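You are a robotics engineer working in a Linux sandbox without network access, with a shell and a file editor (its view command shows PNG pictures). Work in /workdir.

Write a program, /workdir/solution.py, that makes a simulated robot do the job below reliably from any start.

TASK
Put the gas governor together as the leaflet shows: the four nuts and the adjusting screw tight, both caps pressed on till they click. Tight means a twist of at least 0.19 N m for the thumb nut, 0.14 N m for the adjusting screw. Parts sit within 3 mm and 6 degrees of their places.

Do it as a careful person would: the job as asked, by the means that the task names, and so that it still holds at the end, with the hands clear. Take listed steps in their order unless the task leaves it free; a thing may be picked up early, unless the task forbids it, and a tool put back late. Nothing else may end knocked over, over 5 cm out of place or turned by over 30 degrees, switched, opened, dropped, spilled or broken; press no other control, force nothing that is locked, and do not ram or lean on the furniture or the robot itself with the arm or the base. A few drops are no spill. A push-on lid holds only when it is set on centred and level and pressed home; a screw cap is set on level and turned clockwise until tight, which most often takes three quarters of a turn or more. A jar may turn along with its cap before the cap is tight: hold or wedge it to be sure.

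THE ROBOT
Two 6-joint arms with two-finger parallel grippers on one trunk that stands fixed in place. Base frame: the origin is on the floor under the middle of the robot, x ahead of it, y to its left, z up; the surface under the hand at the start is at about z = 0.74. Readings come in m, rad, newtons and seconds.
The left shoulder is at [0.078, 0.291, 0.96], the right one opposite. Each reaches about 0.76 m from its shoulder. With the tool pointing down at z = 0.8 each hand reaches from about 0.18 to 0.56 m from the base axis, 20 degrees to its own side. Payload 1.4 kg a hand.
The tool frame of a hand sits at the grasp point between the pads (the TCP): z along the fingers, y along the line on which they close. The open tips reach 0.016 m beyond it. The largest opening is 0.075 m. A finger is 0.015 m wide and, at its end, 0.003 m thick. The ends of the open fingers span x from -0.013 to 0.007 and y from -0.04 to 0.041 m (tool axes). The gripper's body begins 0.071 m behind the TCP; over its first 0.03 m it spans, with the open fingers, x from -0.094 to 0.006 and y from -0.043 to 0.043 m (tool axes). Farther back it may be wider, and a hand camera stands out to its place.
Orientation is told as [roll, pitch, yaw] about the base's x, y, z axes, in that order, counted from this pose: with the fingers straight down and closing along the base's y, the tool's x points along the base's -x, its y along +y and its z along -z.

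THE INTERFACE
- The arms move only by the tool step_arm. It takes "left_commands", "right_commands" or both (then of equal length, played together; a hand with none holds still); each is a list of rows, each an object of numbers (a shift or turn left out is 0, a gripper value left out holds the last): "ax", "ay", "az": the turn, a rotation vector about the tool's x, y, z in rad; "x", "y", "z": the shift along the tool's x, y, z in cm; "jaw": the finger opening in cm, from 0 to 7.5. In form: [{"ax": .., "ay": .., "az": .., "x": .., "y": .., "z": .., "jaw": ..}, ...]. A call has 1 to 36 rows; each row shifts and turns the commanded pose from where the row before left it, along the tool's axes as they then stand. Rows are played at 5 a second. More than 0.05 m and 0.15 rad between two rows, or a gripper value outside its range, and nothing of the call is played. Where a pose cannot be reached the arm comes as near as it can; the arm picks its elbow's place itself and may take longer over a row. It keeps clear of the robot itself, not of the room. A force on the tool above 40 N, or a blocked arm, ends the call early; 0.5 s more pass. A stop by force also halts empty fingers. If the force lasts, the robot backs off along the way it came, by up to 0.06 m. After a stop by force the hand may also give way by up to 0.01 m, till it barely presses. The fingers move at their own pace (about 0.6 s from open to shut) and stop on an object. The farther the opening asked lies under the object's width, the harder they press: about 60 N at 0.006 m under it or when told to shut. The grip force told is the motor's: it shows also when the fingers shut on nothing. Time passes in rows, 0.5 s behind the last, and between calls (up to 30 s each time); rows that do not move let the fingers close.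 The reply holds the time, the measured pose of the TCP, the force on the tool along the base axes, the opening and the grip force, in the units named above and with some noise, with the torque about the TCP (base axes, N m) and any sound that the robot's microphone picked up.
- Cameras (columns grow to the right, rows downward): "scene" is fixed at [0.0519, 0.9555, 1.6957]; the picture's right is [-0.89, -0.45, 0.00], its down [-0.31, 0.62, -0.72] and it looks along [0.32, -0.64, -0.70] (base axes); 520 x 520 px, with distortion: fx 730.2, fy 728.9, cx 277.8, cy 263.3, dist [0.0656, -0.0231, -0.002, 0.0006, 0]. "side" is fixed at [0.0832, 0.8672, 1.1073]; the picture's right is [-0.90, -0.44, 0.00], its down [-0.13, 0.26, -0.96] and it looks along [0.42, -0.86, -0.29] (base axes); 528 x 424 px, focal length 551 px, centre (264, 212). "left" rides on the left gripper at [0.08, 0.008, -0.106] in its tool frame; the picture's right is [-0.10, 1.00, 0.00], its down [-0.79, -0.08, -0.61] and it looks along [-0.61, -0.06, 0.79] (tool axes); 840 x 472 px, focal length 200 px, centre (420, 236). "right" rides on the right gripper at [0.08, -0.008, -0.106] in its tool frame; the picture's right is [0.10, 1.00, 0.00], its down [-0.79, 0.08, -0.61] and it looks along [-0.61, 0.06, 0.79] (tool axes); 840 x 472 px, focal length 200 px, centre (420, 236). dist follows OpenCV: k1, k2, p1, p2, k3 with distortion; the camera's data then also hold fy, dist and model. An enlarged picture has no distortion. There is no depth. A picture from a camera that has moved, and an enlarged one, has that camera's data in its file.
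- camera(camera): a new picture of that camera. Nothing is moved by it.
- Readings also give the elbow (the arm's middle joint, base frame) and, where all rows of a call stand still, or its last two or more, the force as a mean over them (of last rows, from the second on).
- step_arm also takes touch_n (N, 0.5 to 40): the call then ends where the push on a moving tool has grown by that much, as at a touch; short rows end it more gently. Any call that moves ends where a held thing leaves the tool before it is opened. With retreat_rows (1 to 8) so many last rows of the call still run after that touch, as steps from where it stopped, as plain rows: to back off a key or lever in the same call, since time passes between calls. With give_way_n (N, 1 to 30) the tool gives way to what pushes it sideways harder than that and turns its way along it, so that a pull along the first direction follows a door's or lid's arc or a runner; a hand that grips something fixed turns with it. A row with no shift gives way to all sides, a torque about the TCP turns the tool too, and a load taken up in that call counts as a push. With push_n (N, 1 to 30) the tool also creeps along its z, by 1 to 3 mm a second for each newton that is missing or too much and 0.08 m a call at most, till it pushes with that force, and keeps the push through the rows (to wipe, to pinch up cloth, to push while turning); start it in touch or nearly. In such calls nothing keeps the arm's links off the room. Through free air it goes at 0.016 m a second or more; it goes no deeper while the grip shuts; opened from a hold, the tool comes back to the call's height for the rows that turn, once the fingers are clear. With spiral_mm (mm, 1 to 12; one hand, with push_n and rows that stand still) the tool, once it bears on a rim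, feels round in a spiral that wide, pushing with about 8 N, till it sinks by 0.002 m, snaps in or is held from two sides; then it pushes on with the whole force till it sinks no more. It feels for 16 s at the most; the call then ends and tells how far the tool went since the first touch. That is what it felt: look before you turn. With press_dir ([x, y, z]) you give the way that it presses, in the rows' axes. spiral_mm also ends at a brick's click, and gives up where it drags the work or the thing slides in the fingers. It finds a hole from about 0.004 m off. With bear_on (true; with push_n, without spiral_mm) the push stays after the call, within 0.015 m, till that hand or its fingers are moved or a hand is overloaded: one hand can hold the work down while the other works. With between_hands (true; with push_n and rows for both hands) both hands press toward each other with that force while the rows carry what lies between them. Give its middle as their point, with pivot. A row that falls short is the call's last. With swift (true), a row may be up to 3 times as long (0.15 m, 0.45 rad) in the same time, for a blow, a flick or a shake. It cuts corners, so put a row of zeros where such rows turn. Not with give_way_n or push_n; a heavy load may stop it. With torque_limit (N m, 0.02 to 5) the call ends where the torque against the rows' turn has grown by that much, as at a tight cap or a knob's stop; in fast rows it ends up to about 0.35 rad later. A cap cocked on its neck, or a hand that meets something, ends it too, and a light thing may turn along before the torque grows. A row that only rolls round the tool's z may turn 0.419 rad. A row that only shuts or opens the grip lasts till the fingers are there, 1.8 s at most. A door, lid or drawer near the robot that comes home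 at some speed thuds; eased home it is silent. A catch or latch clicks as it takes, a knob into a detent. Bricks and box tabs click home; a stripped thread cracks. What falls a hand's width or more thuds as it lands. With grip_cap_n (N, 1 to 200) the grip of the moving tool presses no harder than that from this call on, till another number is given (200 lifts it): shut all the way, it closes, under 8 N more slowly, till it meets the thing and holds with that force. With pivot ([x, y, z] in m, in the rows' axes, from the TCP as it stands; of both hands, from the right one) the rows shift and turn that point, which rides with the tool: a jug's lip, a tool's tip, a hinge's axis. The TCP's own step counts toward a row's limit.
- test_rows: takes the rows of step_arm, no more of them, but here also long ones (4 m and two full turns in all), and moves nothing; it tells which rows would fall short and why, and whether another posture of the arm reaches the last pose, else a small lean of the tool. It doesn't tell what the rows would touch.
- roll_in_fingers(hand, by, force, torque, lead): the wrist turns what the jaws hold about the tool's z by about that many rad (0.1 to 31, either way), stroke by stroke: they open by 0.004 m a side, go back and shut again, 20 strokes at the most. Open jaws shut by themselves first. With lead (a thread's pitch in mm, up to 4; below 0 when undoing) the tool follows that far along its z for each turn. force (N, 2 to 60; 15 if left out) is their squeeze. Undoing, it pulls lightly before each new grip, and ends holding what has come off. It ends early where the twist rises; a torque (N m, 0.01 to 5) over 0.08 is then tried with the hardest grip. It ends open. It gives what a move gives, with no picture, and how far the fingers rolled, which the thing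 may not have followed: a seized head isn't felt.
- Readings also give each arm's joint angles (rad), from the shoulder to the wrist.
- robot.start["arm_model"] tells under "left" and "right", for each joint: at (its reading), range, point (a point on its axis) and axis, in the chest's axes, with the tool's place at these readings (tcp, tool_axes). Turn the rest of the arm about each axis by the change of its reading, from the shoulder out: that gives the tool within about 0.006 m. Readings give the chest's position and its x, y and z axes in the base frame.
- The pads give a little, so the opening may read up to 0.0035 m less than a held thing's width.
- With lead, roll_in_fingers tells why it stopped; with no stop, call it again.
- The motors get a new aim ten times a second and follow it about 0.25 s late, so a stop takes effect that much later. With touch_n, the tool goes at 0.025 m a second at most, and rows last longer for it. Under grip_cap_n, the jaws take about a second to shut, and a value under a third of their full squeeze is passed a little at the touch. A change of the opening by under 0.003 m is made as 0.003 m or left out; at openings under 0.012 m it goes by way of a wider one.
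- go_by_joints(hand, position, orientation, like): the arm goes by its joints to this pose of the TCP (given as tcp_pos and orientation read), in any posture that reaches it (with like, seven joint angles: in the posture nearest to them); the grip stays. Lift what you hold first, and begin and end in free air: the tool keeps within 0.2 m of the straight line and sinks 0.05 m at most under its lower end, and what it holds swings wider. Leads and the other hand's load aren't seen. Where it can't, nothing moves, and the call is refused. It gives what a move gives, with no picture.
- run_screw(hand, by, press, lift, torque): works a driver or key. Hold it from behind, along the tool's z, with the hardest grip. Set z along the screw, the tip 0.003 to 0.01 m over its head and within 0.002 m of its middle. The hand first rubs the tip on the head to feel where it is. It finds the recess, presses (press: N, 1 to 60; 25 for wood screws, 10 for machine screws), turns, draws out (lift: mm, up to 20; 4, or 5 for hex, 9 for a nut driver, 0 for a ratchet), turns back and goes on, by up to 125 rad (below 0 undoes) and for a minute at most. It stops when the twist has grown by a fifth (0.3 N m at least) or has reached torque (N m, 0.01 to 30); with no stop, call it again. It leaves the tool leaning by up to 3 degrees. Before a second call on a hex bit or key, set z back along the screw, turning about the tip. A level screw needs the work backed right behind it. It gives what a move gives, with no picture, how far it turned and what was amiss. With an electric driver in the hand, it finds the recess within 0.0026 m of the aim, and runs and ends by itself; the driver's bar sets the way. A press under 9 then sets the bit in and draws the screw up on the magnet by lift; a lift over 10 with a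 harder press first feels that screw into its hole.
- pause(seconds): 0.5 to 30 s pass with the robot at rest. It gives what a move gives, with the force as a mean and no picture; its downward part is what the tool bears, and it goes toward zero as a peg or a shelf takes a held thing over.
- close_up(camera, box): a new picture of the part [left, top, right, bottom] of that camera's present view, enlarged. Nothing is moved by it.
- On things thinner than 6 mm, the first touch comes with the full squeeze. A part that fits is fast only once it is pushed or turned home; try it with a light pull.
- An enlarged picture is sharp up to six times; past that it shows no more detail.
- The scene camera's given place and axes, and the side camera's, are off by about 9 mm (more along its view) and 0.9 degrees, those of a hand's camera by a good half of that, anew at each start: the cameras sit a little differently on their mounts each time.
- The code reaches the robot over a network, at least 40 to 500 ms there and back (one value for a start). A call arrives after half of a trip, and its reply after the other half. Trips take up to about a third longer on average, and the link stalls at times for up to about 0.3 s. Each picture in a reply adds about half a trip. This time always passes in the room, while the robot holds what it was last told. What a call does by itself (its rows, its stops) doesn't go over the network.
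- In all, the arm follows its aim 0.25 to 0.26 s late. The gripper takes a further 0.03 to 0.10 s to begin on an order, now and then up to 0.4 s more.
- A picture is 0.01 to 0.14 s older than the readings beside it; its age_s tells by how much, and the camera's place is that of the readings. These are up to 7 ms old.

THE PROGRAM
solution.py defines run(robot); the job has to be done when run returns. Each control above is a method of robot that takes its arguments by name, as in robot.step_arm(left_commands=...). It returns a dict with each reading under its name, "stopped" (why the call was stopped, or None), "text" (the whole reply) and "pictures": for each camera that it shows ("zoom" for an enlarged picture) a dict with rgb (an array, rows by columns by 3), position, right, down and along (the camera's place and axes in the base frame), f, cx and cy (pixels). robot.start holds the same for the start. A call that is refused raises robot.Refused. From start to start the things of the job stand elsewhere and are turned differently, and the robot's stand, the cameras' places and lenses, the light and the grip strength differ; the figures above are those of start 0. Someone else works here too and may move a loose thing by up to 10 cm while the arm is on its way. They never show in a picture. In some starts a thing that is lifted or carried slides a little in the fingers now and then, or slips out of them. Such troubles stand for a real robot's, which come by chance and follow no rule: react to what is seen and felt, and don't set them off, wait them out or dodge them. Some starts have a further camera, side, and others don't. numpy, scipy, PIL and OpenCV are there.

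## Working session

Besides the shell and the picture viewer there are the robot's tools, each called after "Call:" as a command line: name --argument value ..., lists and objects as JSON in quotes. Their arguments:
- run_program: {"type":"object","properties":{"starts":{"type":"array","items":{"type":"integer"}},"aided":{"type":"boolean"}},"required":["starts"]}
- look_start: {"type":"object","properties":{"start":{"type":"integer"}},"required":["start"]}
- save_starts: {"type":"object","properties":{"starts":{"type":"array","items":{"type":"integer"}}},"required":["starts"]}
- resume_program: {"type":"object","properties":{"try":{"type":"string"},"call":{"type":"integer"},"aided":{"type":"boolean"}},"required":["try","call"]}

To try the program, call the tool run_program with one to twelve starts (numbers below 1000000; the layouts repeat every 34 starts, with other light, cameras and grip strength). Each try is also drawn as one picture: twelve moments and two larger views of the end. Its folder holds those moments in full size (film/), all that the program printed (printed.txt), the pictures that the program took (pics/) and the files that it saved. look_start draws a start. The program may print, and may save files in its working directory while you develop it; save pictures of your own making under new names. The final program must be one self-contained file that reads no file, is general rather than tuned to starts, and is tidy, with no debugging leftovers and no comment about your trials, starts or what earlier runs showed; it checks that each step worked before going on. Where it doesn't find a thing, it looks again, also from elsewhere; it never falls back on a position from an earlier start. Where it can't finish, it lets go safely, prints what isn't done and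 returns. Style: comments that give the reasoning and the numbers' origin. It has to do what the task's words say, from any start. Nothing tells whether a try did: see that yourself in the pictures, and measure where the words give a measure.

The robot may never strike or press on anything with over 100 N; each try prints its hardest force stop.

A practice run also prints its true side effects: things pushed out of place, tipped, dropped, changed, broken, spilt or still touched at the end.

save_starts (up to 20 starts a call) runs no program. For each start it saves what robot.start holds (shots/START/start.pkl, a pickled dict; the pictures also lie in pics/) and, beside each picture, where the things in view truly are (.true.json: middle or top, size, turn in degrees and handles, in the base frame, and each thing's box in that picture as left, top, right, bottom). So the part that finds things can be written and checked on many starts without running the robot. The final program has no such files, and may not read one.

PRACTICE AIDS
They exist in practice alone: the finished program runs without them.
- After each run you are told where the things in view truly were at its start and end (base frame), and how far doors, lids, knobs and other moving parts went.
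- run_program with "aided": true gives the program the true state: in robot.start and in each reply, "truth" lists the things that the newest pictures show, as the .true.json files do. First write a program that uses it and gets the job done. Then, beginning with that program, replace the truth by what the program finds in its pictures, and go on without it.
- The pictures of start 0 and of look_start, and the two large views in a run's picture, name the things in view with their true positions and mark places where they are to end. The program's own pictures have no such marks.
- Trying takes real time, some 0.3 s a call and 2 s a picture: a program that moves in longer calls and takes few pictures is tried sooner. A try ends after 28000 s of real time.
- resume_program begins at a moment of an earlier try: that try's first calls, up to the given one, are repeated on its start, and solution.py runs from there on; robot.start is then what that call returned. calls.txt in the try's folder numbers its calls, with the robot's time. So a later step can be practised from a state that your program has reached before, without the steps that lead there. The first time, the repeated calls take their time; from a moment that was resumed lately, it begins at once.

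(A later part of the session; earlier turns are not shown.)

Call:
run_program --starts '[238,243,247,252,253,255,256,258,260,261,269,270]'

```text
start 238: the program ran to its end; ended at 2545 s after 1618 calls; force stops 0; side effects: none; picture: runs/082_start238/film.png
truly, at the start (base frame, m): governor body middle [0.5, 0.113, 0.775], turned -97.0 degrees; filter ring middle [0.297, 0.059, 0.756], turned 43.0 degrees; valve spindle middle [0.408, 0.408, 0.762], turned 124.0 degrees; diaphragm middle [0.504, 0.297, 0.75], turned 113.0 degrees; spring middle [0.367, 0.097, 0.759], turned -91.0 degrees; spring button middle [0.373, 0.141, 0.747], turned -89.0 degrees; governor cover middle [0.47, -0.093, 0.775], turned -90.0 degrees; thumb nut middle [0.613, 0.149, 0.746], turned 26.0 degrees; thumb nut middle [0.446, -0.003, 0.746], turned 119.0 degrees; thumb nut middle [0.546, -0.19, 0.746], turned 40.0 degrees; thumb nut middle [0.622, 0.092, 0.746], turned 66.0 degrees; adjusting screw middle [0.351, -0.039, 0.752], turned 51.0 degrees; dust cap middle [0.37, -0.223, 0.753], turned -128.0 degrees; test point cap middle [0.483, 0.474, 0.749], turned 118.0 degrees; swirl disc middle [0.445, 0.72, 0.791], turned -90.0 degrees; swirl disc rest middle [0.445, 0.72, 0.745], turned -90.0 degrees
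truly, at the end (base frame, m): governor body middle [0.364, 0.281, 0.775], turned 86.0 degrees; filter ring middle [0.364, 0.282, 0.768], turned 83.0 degrees; valve spindle middle [0.364, 0.281, 0.774], turned 77.0 degrees; diaphragm middle [0.364, 0.282, 0.796], turned 176.0 degrees; spring middle [0.363, 0.282, 0.819], turned -31.0 degrees; spring button middle [0.363, 0.282, 0.84], turned -67.0 degrees; governor cover middle [0.364, 0.282, 0.823], turned -95.0 degrees; thumb nut middle [0.4, 0.239, 0.8], turned -10.0 degrees; thumb nut middle [0.328, 0.323, 0.8], turned -35.0 degrees; thumb nut middle [0.406, 0.317, 0.8], turned 166.0 degrees; thumb nut middle [0.322, 0.245, 0.8], turned -45.0 degrees; adjusting screw middle [0.364, 0.282, 0.861], turned 96.0 degrees; dust cap middle [0.364, 0.282, 0.864], turned -38.0 degrees; test point cap middle [0.369, 0.345, 0.792], turned -134.0 degrees; swirl disc middle [0.445, 0.72, 0.791], turned -90.0 degrees; swirl disc rest middle [0.445, 0.72, 0.745], turned -90.0 degrees
Trying again, as the valve spindle is not in the fingers.
Trying again, as the cover is not in the fingers.
The thumb nut is tight at 0.33 N m.
The thumb nut is tight at 0.37 N m.
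The thumb nut is tight at 0.31 N m.
The thumb nut is tight at 0.36 N m.
The adjusting screw is tight at 0.27 N m.
The test point cap has clicked.
The dust cap has clicked.
The governor is put together.

start 243: the program ran to its end; ended at 2411 s after 1519 calls; force stops 0; side effects: none; picture: runs/082_start243/film.png
truly, at the start (base frame, m): governor body middle [0.55, -0.053, 0.775], turned 17.0 degrees; filter ring middle [0.411, 0.129, 0.756], turned 14.0 degrees; valve spindle middle [0.331, 0.251, 0.762], turned 90.0 degrees; diaphragm middle [0.597, 0.346, 0.75], turned 25.0 degrees; spring middle [0.427, -0.032, 0.759], turned -90.0 degrees; spring button middle [0.474, 0.175, 0.747], turned 38.0 degrees; governor cover middle [0.406, -0.317, 0.775], turned -86.0 degrees; thumb nut middle [0.375, 0.016, 0.746], turned -91.0 degrees; thumb nut middle [0.524, -0.164, 0.746], turned 37.0 degrees; thumb nut middle [0.632, -0.237, 0.746], turned 114.0 degrees; thumb nut middle [0.304, -0.02, 0.746], turned 117.0 degrees; adjusting screw middle [0.53, 0.104, 0.752], turned -108.0 degrees; dust cap middle [0.517, -0.232, 0.753], turned 75.0 degrees; test point cap middle [0.359, 0.14, 0.749], turned 130.0 degrees
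truly, at the end (base frame, m): governor body middle [0.397, -0.15, 0.775], turned 21.0 degrees; filter ring middle [0.397, -0.15, 0.768], turned -42.0 degrees; valve spindle middle [0.398, -0.15, 0.774], turned 18.0 degrees; diaphragm middle [0.398, -0.15, 0.796], turned -69.0 degrees; spring middle [0.397, -0.15, 0.819], turned -49.0 degrees; spring button middle [0.397, -0.15, 0.84], turned -27.0 degrees; governor cover middle [0.398, -0.15, 0.823], turned -69.0 degrees; thumb nut middle [0.374, -0.2, 0.8], turned 146.0 degrees; thumb nut middle [0.347, -0.127, 0.8], turned -153.0 degrees; thumb nut middle [0.447, -0.173, 0.8], turned 46.0 degrees; thumb nut middle [0.42, -0.1, 0.8], turned 100.0 degrees; adjusting screw middle [0.398, -0.15, 0.861], turned -153.0 degrees; dust cap middle [0.398, -0.15, 0.864], turned 162.0 degrees; test point cap middle [0.457, -0.128, 0.792], turned 82.0 degrees; swirl disc middle [0.495, 0.62, 0.791], turned -90.0 degrees; swirl disc rest middle [0.495, 0.62, 0.745], turned -90.0 degrees
The thumb nut is tight at 0.32 N m.
The thumb nut is tight at 0.35 N m.
The thumb nut is tight at 0.42 N m.
The thumb nut is tight at 0.36 N m.
The adjusting screw is tight at 0.35 N m.
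The test point cap has clicked.
The dust cap has clicked.
The governor is put together.

start 247: the program ran to its end; ended at 2805 s after 1699 calls; force stops 0; side effects: none; picture: runs/082_start247/film.png
truly, at the start (base frame, m): governor body middle [0.471, 0.348, 0.775], turned 3.0 degrees; filter ring middle [0.612, 0.287, 0.756], turned 141.0 degrees; valve spindle middle [0.386, 0.446, 0.762], turned 79.0 degrees; diaphragm middle [0.34, 0.046, 0.75], turned -68.0 degrees; spring middle [0.616, 0.205, 0.759], turned -43.0 degrees; spring button middle [0.583, 0.07, 0.747], turned 103.0 degrees; governor cover middle [0.482, 0.078, 0.775], turned 180.0 degrees; thumb nut middle [0.568, -0.129, 0.746], turned -102.0 degrees; thumb nut middle [0.528, 0.213, 0.746], turned -131.0 degrees; thumb nut middle [0.372, -0.169, 0.746], turned -120.0 degrees; thumb nut middle [0.485, -0.027, 0.746], turned 70.0 degrees; adjusting screw middle [0.272, -0.132, 0.752], turned -165.0 degrees; dust cap middle [0.441, -0.192, 0.753], turned -95.0 degrees; test point cap middle [0.338, 0.2, 0.749], turned -167.0 degrees
truly, at the end (base frame, m): governor body middle [0.34, 0.04, 0.775], turned -59.0 degrees; filter ring middle [0.34, 0.04, 0.768], turned 91.0 degrees; valve spindle middle [0.34, 0.04, 0.774], turned -4.0 degrees; diaphragm middle [0.34, 0.04, 0.796], turned 31.0 degrees; spring middle [0.34, 0.041, 0.819], turned -102.0 degrees; spring button middle [0.34, 0.04, 0.84], turned 69.0 degrees; governor cover middle [0.34, 0.039, 0.823], turned 121.0 degrees; thumb nut middle [0.327, -0.014, 0.8], turned -131.0 degrees; thumb nut middle [0.287, 0.053, 0.8], turned 133.0 degrees; thumb nut middle [0.394, 0.027, 0.8], turned -161.0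 degrees; thumb nut middle [0.353, 0.093, 0.8], turned 176.0 degrees; adjusting screw middle [0.34, 0.039, 0.861], turned -172.0 degrees; dust cap middle [0.34, 0.039, 0.865], turned -65.0 degrees; test point cap middle [0.374, -0.015, 0.792], turned 96.0 degrees
Trying again, as the filter ring is not in the fingers.
The thumb nut is tight at 0.32 N m.
The thumb nut is tight at 0.34 N m.
The thumb nut is tight at 0.36 N m.
The thumb nut is tight at 0.35 N m.
The adjusting screw is tight at 0.28 N m.
Trying again, as the test point cap is not in the fingers.
The test point cap has clicked.
The dust cap has clicked.
The governor is put together.

start 252: the program ran to its end; ended at 2645 s after 1581 calls; force stops 0; side effects: none; picture: runs/082_start252/film.png
truly, at the start (base frame, m): governor body middle [0.602, 0.126, 0.775], turned -39.0 degrees; filter ring middle [0.383, 0.338, 0.756], turned -31.0 degrees; valve spindle middle [0.499, 0.297, 0.762], turned 8.0 degrees; diaphragm middle [0.42, -0.057, 0.75], turned 17.0 degrees; spring middle [0.438, 0.185, 0.759], turned -165.0 degrees; spring button middle [0.532, -0.018, 0.747], turned -67.0 degrees; governor cover middle [0.575, -0.167, 0.775], turned -67.0 degrees; thumb nut middle [0.718, -0.31, 0.746], turned 104.0 degrees; thumb nut middle [0.442, 0.038, 0.746], turned 16.0 degrees; thumb nut middle [0.443, -0.292, 0.746], turned 98.0 degrees; thumb nut middle [0.661, -0.057, 0.746], turned 104.0 degrees; adjusting screw middle [0.382, -0.248, 0.752], turned -111.0 degrees; dust cap middle [0.555, -0.333, 0.753], turned -40.0 degrees; test point cap middle [0.341, 0.098, 0.749], turned 78.0 degrees; swirl disc middle [0.545, 0.62, 0.791], turned -90.0 degrees; swirl disc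 rest middle [0.545, 0.62, 0.745], turned -90.0 degrees
truly, at the end (base frame, m): governor body middle [0.434, 0.174, 0.775], turned 69.0 degrees; filter ring middle [0.434, 0.175, 0.768], turned -61.0 degrees; valve spindle middle [0.434, 0.174, 0.774], turned 15.0 degrees; diaphragm middle [0.434, 0.174, 0.796], turned 159.0 degrees; spring middle [0.434, 0.174, 0.819], turned 175.0 degrees; spring button middle [0.434, 0.174, 0.84], turned -57.0 degrees; governor cover middle [0.435, 0.174, 0.823], turned 69.0 degrees; thumb nut middle [0.485, 0.196, 0.8], turned -165.0 degrees; thumb nut middle [0.412, 0.224, 0.8], turned 167.0 degrees; thumb nut middle [0.384, 0.151, 0.8], turned 29.0 degrees; thumb nut middle [0.457, 0.123, 0.8], turned 71.0 degrees; adjusting screw middle [0.435, 0.174, 0.861], turned -53.0 degrees; dust cap middle [0.435, 0.174, 0.864], turned 136.0 degrees; test point cap middle [0.457, 0.234, 0.793], turned -163.0 degrees; swirl disc middle [0.545, 0.62, 0.791], turned -90.0 degrees; swirl disc rest middle [0.545, 0.62, 0.745], turned -90.0 degrees
Trying again, as the spring is not where it was.
The thumb nut is tight at 0.37 N m.
The thumb nut is tight at 0.33 N m.
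The thumb nut is tight at 0.31 N m.
The thumb nut is tight at 0.35 N m.
The adjusting screw is tight at 0.28 N m.
The test point cap has clicked.
The dust cap has clicked.
The governor is put together.

start 253: the program ran to its end; ended at 2040 s after 1450 calls; force stops 0; side effects: none; picture: runs/082_start253/film.png
truly, at the start (base frame, m): governor body middle [0.541, -0.294, 0.775], turned 48.0 degrees; filter ring middle [0.252, 0.094, 0.756], turned -121.0 degrees; valve spindle middle [0.266, 0.232, 0.762], turned 8.0 degrees; diaphragm middle [0.482, 0.195, 0.75], turned 25.0 degrees; spring middle [0.41, 0.306, 0.759], turned 60.0 degrees; spring button middle [0.612, 0.275, 0.747], turned -156.0 degrees; governor cover middle [0.482, -0.018, 0.775], turned -71.0 degrees; thumb nut middle [0.353, 0.04, 0.746], turned -68.0 degrees; thumb nut middle [0.416, -0.175, 0.746], turned -74.0 degrees; thumb nut middle [0.384, -0.293, 0.746], turned -77.0 degrees; thumb nut middle [0.271, -0.072, 0.746], turned 47.0 degrees; adjusting screw middle [0.43, -0.121, 0.752], turned -139.0 degrees; dust cap middle [0.592, -0.075, 0.753], turned -7.0 degrees; test point cap middle [0.567, 0.355, 0.749], turned 83.0 degrees; swirl disc middle [0.445, 0.67, 0.791], turned -90.0 degrees; swirl disc rest middle [0.445, 0.67, 0.745], turned -90.0 degrees
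truly, at the end (base frame, m): governor body middle [0.444, -0.296, 0.775], turned -2.0 degrees; filter ring middle [0.444, -0.295, 0.768], turned 170.0 degrees; valve spindle middle [0.444, -0.295, 0.774], turned -88.0 degrees; diaphragm middle [0.444, -0.296, 0.796], turned -92.0 degrees; spring middle [0.443, -0.296, 0.819], turned -54.0 degrees; spring button middle [0.444, -0.295, 0.84], turned 72.0 degrees; governor cover middle [0.444, -0.296, 0.823], turned -3.0 degrees; thumb nut middle [0.481, -0.336, 0.8], turned 162.0 degrees; thumb nut middle [0.407, -0.255, 0.8], turned -7.0 degrees; thumb nut middle [0.485, -0.258, 0.8], turned -120.0 degrees; thumb nut middle [0.404, -0.333, 0.8], turned -133.0 degrees; adjusting screw middle [0.444, -0.296, 0.861], turned -167.0 degrees; dust cap middle [0.444, -0.296, 0.864], turned -18.0 degrees; test point cap middle [0.508, -0.298, 0.792], turned 88.0 degrees; swirl disc middle [0.445, 0.67, 0.791], turned -90.0 degrees; swirl disc rest middle [0.445, 0.67, 0.745], turned -90.0 degrees
The thumb nut is tight at 0.32 N m.
The thumb nut is tight at 0.31 N m.
The thumb nut is tight at 0.39 N m.
The thumb nut is tight at 0.31 N m.
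The adjusting screw is tight at 0.31 N m.
The test point cap has clicked.
The dust cap has clicked.
The governor is put together.

start 255: the program ran to its end; ended at 2311 s after 1638 calls; force stops 0; side effects: none; picture: runs/082_start255/film.png
truly, at the start (base frame, m): governor body middle [0.533, 0.063, 0.775], turned -85.0 degrees; filter ring middle [0.555, -0.126, 0.756], turned 29.0 degrees; valve spindle middle [0.578, 0.345, 0.762], turned -180.0 degrees; diaphragm middle [0.324, 0.138, 0.75], turned -65.0 degrees; spring middle [0.576, 0.201, 0.759], turned -127.0 degrees; spring button middle [0.429, -0.001, 0.747], turned -71.0 degrees; governor cover middle [0.499, -0.305, 0.775], turned -3.0 degrees; thumb nut middle [0.592, -0.336, 0.746], turned 178.0 degrees; thumb nut middle [0.261, -0.004, 0.746], turned 177.0 degrees; thumb nut middle [0.441, -0.103, 0.746], turned -54.0 degrees; thumb nut middle [0.432, -0.171, 0.746], turned 122.0 degrees; adjusting screw middle [0.361, -0.12, 0.752], turned -151.0 degrees; dust cap middle [0.312, -0.227, 0.753], turned 56.0 degrees; test point cap middle [0.345, 0.254, 0.749], turned -61.0 degrees
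truly, at the end (base frame, m): governor body middle [0.346, -0.016, 0.775], turned -2.0 degrees; filter ring middle [0.346, -0.015, 0.768], turned 56.0 degrees; valve spindle middle [0.346, -0.015, 0.774], turned 121.0 degrees; diaphragm middle [0.346, -0.016, 0.796], turned -2.0 degrees; spring middle [0.346, -0.016, 0.819], turned 176.0 degrees; spring button middle [0.345, -0.017, 0.84], turned 48.0 degrees; governor cover middle [0.347, -0.016, 0.823], turned 88.0 degrees; thumb nut middle [0.384, -0.056, 0.8], turned 114.0 degrees; thumb nut middle [0.386, 0.022, 0.8], turned -129.0 degrees; thumb nut middle [0.306, -0.054, 0.8], turned -174.0 degrees; thumb nut middle [0.308, 0.024, 0.8], turned -176.0 degrees; adjusting screw middle [0.347, -0.016, 0.861], turned -89.0 degrees; dust cap middle [0.346, -0.016, 0.865], turned 88.0 degrees; test point cap middle [0.41, -0.018, 0.792], turned 153.0 degrees; swirl disc middle [0.445, 0.67, 0.791], turned -90.0 degrees; swirl disc rest middle [0.445, 0.67, 0.745], turned -90.0 degrees
Trying again, as the valve spindle is not in the fingers.
The thumb nut is tight at 0.37 N m.
The thumb nut is tight at 0.37 N m.
The thumb nut is tight at 0.41 N m.
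The thumb nut is tight at 0.36 N m.
The adjusting screw is tight at 0.34 N m.
The test point cap has clicked.
The dust cap has clicked.
The governor is put together.

start 256: the program ran to its end; ended at 2716 s after 1942 calls; force stops 0; side effects: none; picture: runs/082_start256/film.png
truly, at the start (base frame, m): governor body middle [0.513, 0.154, 0.775], turned -91.0 degrees; filter ring middle [0.409, 0.045, 0.756], turned 26.0 degrees; valve spindle middle [0.305, 0.518, 0.762], turned 162.0 degrees; diaphragm middle [0.535, 0.431, 0.75], turned 174.0 degrees; spring middle [0.384, 0.22, 0.759], turned 121.0 degrees; spring button middle [0.511, 0.297, 0.747], turned 149.0 degrees; governor cover middle [0.317, 0.351, 0.775], turned 144.0 degrees; thumb nut middle [0.27, -0.031, 0.746], turned -161.0 degrees; thumb nut middle [0.545, -0.029, 0.746], turned 113.0 degrees; thumb nut middle [0.613, 0.118, 0.746], turned 72.0 degrees; thumb nut middle [0.416, -0.042, 0.746], turned 147.0 degrees; adjusting screw middle [0.394, -0.131, 0.752], turned -76.0 degrees; dust cap middle [0.506, -0.207, 0.753], turned 87.0 degrees; test point cap middle [0.377, 0.468, 0.749], turned 122.0 degrees
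truly, at the end (base frame, m): governor body middle [0.312, 0.055, 0.775], turned -3.0 degrees; filter ring middle [0.313, 0.056, 0.768], turned 50.0 degrees; valve spindle middle [0.312, 0.055, 0.774], turned -29.0 degrees; diaphragm middle [0.313, 0.055, 0.796], turned -93.0 degrees; spring middle [0.313, 0.055, 0.819], turned 87.0 degrees; spring button middle [0.312, 0.055, 0.84], turned 102.0 degrees; governor cover middle [0.312, 0.055, 0.823], turned 86.0 degrees; thumb nut middle [0.353, 0.092, 0.8], turned 153.0 degrees; thumb nut middle [0.275, 0.096, 0.8], turned 167.0 degrees; thumb nut middle [0.349, 0.014, 0.8], turned -12.0 degrees; thumb nut middle [0.271, 0.018, 0.8], turned 133.0 degrees; adjusting screw middle [0.312, 0.055, 0.861], turned -46.0 degrees; dust cap middle [0.312, 0.055, 0.865], turned -112.0 degrees; test point cap middle [0.376, 0.051, 0.793], turned 93.0 degrees
Trying again, as the thumb nut is not in the fingers.
Trying again, as the filter ring is not where it was.
Trying again, as the valve spindle is not in the fingers.
Trying again, as the valve spindle is not in the fingers.
The thumb nut is tight at 0.39 N m.
The thumb nut is tight at 0.31 N m.
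The thumb nut is tight at 0.36 N m.
Trying again, as the thumb nut is not in the fingers.
The thumb nut is tight at 0.34 N m.
The adjusting screw is tight at 0.35 N m.
The test point cap has clicked.
Trying again, as the dust cap is not in the fingers.
The dust cap has clicked.
The governor is put together.

start 258: the program ran to its end; ended at 2265 s after 1528 calls; force stops 0; side effects: none; picture: runs/082_start258/film.png
truly, at the start (base frame, m): governor body middle [0.595, 0.141, 0.775], turned -85.0 degrees; filter ring middle [0.466, 0.394, 0.756], turned 134.0 degrees; valve spindle middle [0.708, 0.087, 0.762], turned 127.0 degrees; diaphragm middle [0.4, 0.182, 0.75], turned -147.0 degrees; spring middle [0.63, 0.26, 0.759], turned 54.0 degrees; spring button middle [0.7, 0.319, 0.747], turned -37.0 degrees; governor cover middle [0.498, -0.026, 0.775], turned -89.0 degrees; thumb nut middle [0.471, 0.312, 0.746], turned -175.0 degrees; thumb nut middle [0.355, 0.053, 0.746], turned 82.0 degrees; thumb nut middle [0.381, -0.103, 0.746], turned -55.0 degrees; thumb nut middle [0.371, -0.052, 0.746], turned 172.0 degrees; adjusting screw middle [0.485, -0.119, 0.752], turned 52.0 degrees; dust cap middle [0.567, -0.19, 0.753], turned 138.0 degrees; test point cap middle [0.526, 0.246, 0.749], turned 94.0 degrees
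truly, at the end (base frame, m): governor body middle [0.433, 0.172, 0.775], turned -20.0 degrees; filter ring middle [0.432, 0.172, 0.768], turned 97.0 degrees; valve spindle middle [0.432, 0.172, 0.774], turned 117.0 degrees; diaphragm middle [0.432, 0.172, 0.796], turned -110.0 degrees; spring middle [0.433, 0.172, 0.819], turned 34.0 degrees; spring button middle [0.433, 0.172, 0.84], turned -62.0 degrees; governor cover middle [0.433, 0.172, 0.823], turned -110.0 degrees; thumb nut middle [0.483, 0.195, 0.8], turned 177.0 degrees; thumb nut middle [0.383, 0.148, 0.8], turned -11.0 degrees; thumb nut middle [0.456, 0.122, 0.8], turned 155.0 degrees; thumb nut middle [0.409, 0.222, 0.8], turned -37.0 degrees; adjusting screw middle [0.433, 0.172, 0.861], turned 170.0 degrees; dust cap middle [0.433, 0.172, 0.864], turned -167.0 degrees; test point cap middle [0.493, 0.15, 0.792], turned 124.0 degrees
Trying again, as the thumb nut is not where it was.
The thumb nut is tight at 0.32 N m.
The thumb nut is tight at 0.31 N m.
The thumb nut is tight at 0.35 N m.
The thumb nut is tight at 0.31 N m.
The adjusting screw is tight at 0.31 N m.
The test point cap has clicked.
The dust cap has clicked.
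The governor is put together.

start 260: the program ran to its end; ended at 2031 s after 1571 calls; force stops 0; side effects: none; picture: runs/082_start260/film.png
truly, at the start (base frame, m): governor body middle [0.532, -0.023, 0.775], turned -180.0 degrees; filter ring middle [0.469, -0.129, 0.756], turned 147.0 degrees; valve spindle middle [0.638, 0.255, 0.762], turned -63.0 degrees; diaphragm middle [0.534, 0.152, 0.75], turned 12.0 degrees; spring middle [0.524, 0.283, 0.759], turned -50.0 degrees; spring button middle [0.47, 0.28, 0.747], turned -54.0 degrees; governor cover middle [0.588, -0.223, 0.775], turned 90.0 degrees; thumb nut middle [0.432, 0.08, 0.746], turned -114.0 degrees; thumb nut middle [0.364, 0.141, 0.746], turned -16.0 degrees; thumb nut middle [0.413, 0.012, 0.746], turned 45.0 degrees; thumb nut middle [0.355, -0.138, 0.746], turned 121.0 degrees; adjusting screw middle [0.327, -0.082, 0.752], turned -65.0 degrees; dust cap middle [0.419, -0.248, 0.753], turned -166.0 degrees; test point cap middle [0.369, 0.063, 0.749], turned 11.0 degrees
truly, at the end (base frame, m): governor body middle [0.36, -0.01, 0.775], turned 89.0 degrees; filter ring middle [0.36, -0.009, 0.768], turned -156.0 degrees; valve spindle middle [0.36, -0.009, 0.774], turned -108.0 degrees; diaphragm middle [0.36, -0.009, 0.796], turned -91.0 degrees; spring middle [0.36, -0.009, 0.819], turned -37.0 degrees; spring button middle [0.36, -0.009, 0.84], turned -102.0 degrees; governor cover middle [0.36, -0.009, 0.823], turned 179.0 degrees; thumb nut middle [0.4, 0.029, 0.8], turned -88.0 degrees; thumb nut middle [0.32, -0.048, 0.8], turned -146.0 degrees; thumb nut middle [0.398, -0.049, 0.8], turned -163.0 degrees; thumb nut middle [0.322, 0.03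, 0.8], turned -121.0 degrees; adjusting screw middle [0.36, -0.009, 0.861], turned -58.0 degrees; dust cap middle [0.36, -0.009, 0.864], turned -133.0 degrees; test point cap middle [0.361, 0.054, 0.792], turned 153.0 degrees; swirl disc middle [0.495, 0.62, 0.791], turned -90.0 degrees; swirl disc rest middle [0.495, 0.62, 0.745], turned -90.0 degrees
Trying again, as the cover is not in the fingers.
The thumb nut is tight at 0.31 N m.
The thumb nut is tight at 0.34 N m.
The thumb nut is tight at 0.33 N m.
The thumb nut is tight at 0.33 N m.
Trying again, as the adjusting screw is not in the fingers.
The adjusting screw is tight at 0.38 N m.
The test point cap has clicked.
The dust cap has clicked.
The governor is put together.

start 261: the program ran to its end; ended at 2548 s after 1828 calls; force stops 0; side effects: none; picture: runs/082_start261/film.png
truly, at the start (base frame, m): governor body middle [0.478, 0.17, 0.775], turned -92.0 degrees; filter ring middle [0.281, 0.233, 0.756], turned -116.0 degrees; valve spindle middle [0.451, 0.32, 0.762], turned 150.0 degrees; diaphragm middle [0.434, 0.567, 0.75], turned 68.0 degrees; spring middle [0.459, 0.432, 0.759], turned 2.0 degrees; spring button middle [0.322, 0.373, 0.747], turned -57.0 degrees; governor cover middle [0.487, 0.0, 0.775], turned 17.0 degrees; thumb nut middle [0.324, 0.159, 0.746], turned 72.0 degrees; thumb nut middle [0.363, 0.216, 0.746], turned 25.0 degrees; thumb nut middle [0.396, -0.162, 0.746], turned -13.0 degrees; thumb nut middle [0.372, 0.064, 0.746], turned -22.0 degrees; adjusting screw middle [0.263, -0.041, 0.752], turned -179.0 degrees; dust cap middle [0.592, 0.224, 0.753], turned 77.0 degrees; test point cap middle [0.359, 0.425, 0.749], turned 78.0 degrees
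truly, at the end (base frame, m): governor body middle [0.331, 0.044, 0.775], turned -45.0 degrees; filter ring middle [0.332, 0.044, 0.768], turned -145.0 degrees; valve spindle middle [0.332, 0.043, 0.774], turned 102.0 degrees; diaphragm middle [0.331, 0.043, 0.796], turned 135.0 degrees; spring middle [0.332, 0.043, 0.819], turned -60.0 degrees; spring button middle [0.332, 0.044, 0.84], turned -119.0 degrees; governor cover middle [0.332, 0.044, 0.823], turned 135.0 degrees; thumb nut middle [0.387, 0.044, 0.8], turned -7.0 degrees; thumb nut middle [0.331, 0.099, 0.8], turned 69.0 degrees; thumb nut middle [0.331, -0.012, 0.8], turned 88.0 degrees; thumb nut middle [0.276, 0.044, 0.8], turned -85.0 degrees; adjusting screw middle [0.332, 0.044, 0.861], turned -162.0 degrees; dust cap middle [0.332, 0.044, 0.865], turned 31.0 degrees; test point cap middle [0.377, -0.002, 0.792], turned 7.0 degrees
Trying again, as the thumb nut is not in the fingers.
The thumb nut is tight at 0.39 N m.
Trying again, as the thumb nut has moved.
The thumb nut is tight at 0.35 N m.
Trying again, as the thumb nut is not in the fingers.
The thumb nut is tight at 0.36 N m.
Trying again, as the thumb nut is not in the fingers.
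The thumb nut is tight at 0.33 N m.
The adjusting screw is tight at 0.26 N m.
The test point cap has clicked.
Trying again, as the dust cap is not in the fingers.
The dust cap has clicked.
The governor is put together.

start 269: the program ran to its end; ended at 2055 s after 1464 calls; force stops 0; side effects: none; picture: runs/082_start269/film.png
truly, at the start (base frame, m): governor body middle [0.514, 0.176, 0.775], turned -80.0 degrees; filter ring middle [0.58, 0.47, 0.756], turned 2.0 degrees; valve spindle middle [0.4, 0.122, 0.762], turned 133.0 degrees; diaphragm middle [0.421, 0.392, 0.75], turned -135.0 degrees; spring middle [0.296, 0.253, 0.759], turned 8.0 degrees; spring button middle [0.405, 0.249, 0.747], turned -171.0 degrees; governor cover middle [0.585, -0.041, 0.775], turned 139.0 degrees; thumb nut middle [0.638, 0.199, 0.746], turned -52.0 degrees; thumb nut middle [0.298, -0.05, 0.746], turned -65.0 degrees; thumb nut middle [0.376, -0.08, 0.746], turned 19.0 degrees; thumb nut middle [0.445, -0.007, 0.746], turned -96.0 degrees; adjusting screw middle [0.337, -0.194, 0.752], turned -161.0 degrees; dust cap middle [0.48, -0.218, 0.753], turned 81.0 degrees; test point cap middle [0.651, 0.104, 0.749], turned 12.0 degrees
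truly, at the end (base frame, m): governor body middle [0.338, 0.028, 0.775], turned -1.0 degrees; filter ring middle [0.338, 0.029, 0.768], turned -65.0 degrees; valve spindle middle [0.337, 0.029, 0.774], turned 113.0 degrees; diaphragm middle [0.338, 0.029, 0.796], turned 179.0 degrees; spring middle [0.337, 0.029, 0.819], turned -30.0 degrees; spring button middle [0.337, 0.029, 0.84], turned 148.0 degrees; governor cover middle [0.338, 0.028, 0.823], turned 179.0 degrees; thumb nut middle [0.377, -0.011, 0.8], turned -123.0 degrees; thumb nut middle [0.378, 0.067, 0.8], turned -57.0 degrees; thumb nut middle [0.3, 0.068, 0.8], turned 97.0 degrees; thumb nut middle [0.299, -0.01, 0.8], turned 86.0 degrees; adjusting screw middle [0.338, 0.028, 0.861], turned -132.0 degrees; dust cap middle [0.338, 0.028, 0.865], turned 119.0 degrees; test point cap middle [0.402, 0.027, 0.792], turned 29.0 degrees; swirl disc middle [0.495, 0.77, 0.791], turned -90.0 degrees
The thumb nut is tight at 0.36 N m.
The thumb nut is tight at 0.36 N m.
The thumb nut is tight at 0.32 N m.
The thumb nut is tight at 0.31 N m.
The adjusting screw is tight at 0.32 N m.
The test point cap has clicked.
The dust cap has clicked.
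The governor is put together.

start 270: the program ran to its end; ended at 2350 s after 1861 calls; force stops 0; side effects: none; picture: runs/082_start270/film.png
truly, at the start (base frame, m): governor body middle [0.508, 0.072, 0.775], turned -2.0 degrees; filter ring middle [0.411, -0.055, 0.756], turned 93.0 degrees; valve spindle middle [0.619, -0.021, 0.762], turned -75.0 degrees; diaphragm middle [0.495, 0.237, 0.75], turned 3.0 degrees; spring middle [0.614, 0.317, 0.759], turned -156.0 degrees; spring button middle [0.321, 0.244, 0.747], turned 82.0 degrees; governor cover middle [0.546, -0.164, 0.775], turned 91.0 degrees; thumb nut middle [0.332, -0.116, 0.746], turned -135.0 degrees; thumb nut middle [0.37, 0.059, 0.746], turned 51.0 degrees; thumb nut middle [0.322, 0.013, 0.746], turned 6.0 degrees; thumb nut middle [0.569, -0.036, 0.746], turned -87.0 degrees; adjusting screw middle [0.331, -0.238, 0.752], turned 67.0 degrees; dust cap middle [0.537, -0.309, 0.753], turned -90.0 degrees; test point cap middle [0.61, 0.408, 0.749], turned 140.0 degrees; swirl disc middle [0.495, 0.72, 0.791], turned -90.0 degrees; swirl disc rest middle [0.495, 0.72, 0.745], turned -90.0 degrees
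truly, at the end (base frame, m): governor body middle [0.406, 0.126, 0.775], turned -28.0 degrees; filter ring middle [0.406, 0.127, 0.768], turned 131.0 degrees; valve spindle middle [0.407, 0.126, 0.774], turned -30.0 degrees; diaphragm middle [0.407, 0.126, 0.796], turned -28.0 degrees; spring middle [0.406, 0.127, 0.819], turned -73.0 degrees; spring button middle [0.407, 0.126, 0.84], turned -30.0 degrees; governor cover middle [0.406, 0.126, 0.823], turned 152.0 degrees; thumb nut middle [0.39, 0.179, 0.8], turned 164.0 degrees; thumb nut middle [0.353, 0.11, 0.8], turned -80.0 degrees; thumb nut middle [0.459, 0.142, 0.8], turned 37.0 degrees; thumb nut middle [0.422, 0.073, 0.8], turned -134.0 degrees; adjusting screw middle [0.406, 0.126, 0.861], turned 109.0 degrees; dust cap middle [0.406, 0.126, 0.864], turned 56.0 degrees; test point cap middle [0.462, 0.096, 0.792], turned 100.0 degrees; swirl disc middle [0.495, 0.72, 0.791], turned -90.0 degrees; swirl disc rest middle [0.495, 0.72, 0.745], turned -90.0 degrees
Trying again, as the spring is not where it was.
Trying again, as the spring button is not in the fingers.
The thumb nut is tight at 0.36 N m.
The thumb nut is tight at 0.38 N m.
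Trying again, as the thumb nut is not in the fingers.
Trying again, as the thumb nut is not in the fingers.
Trying again, as the thumb nut is not in the fingers.
The thumb nut is tight at 0.33 N m.
The thumb nut is tight at 0.40 N m.
The adjusting screw is tight at 0.38 N m.
The test point cap has clicked.
The dust cap has clicked.
The governor is put together.
```

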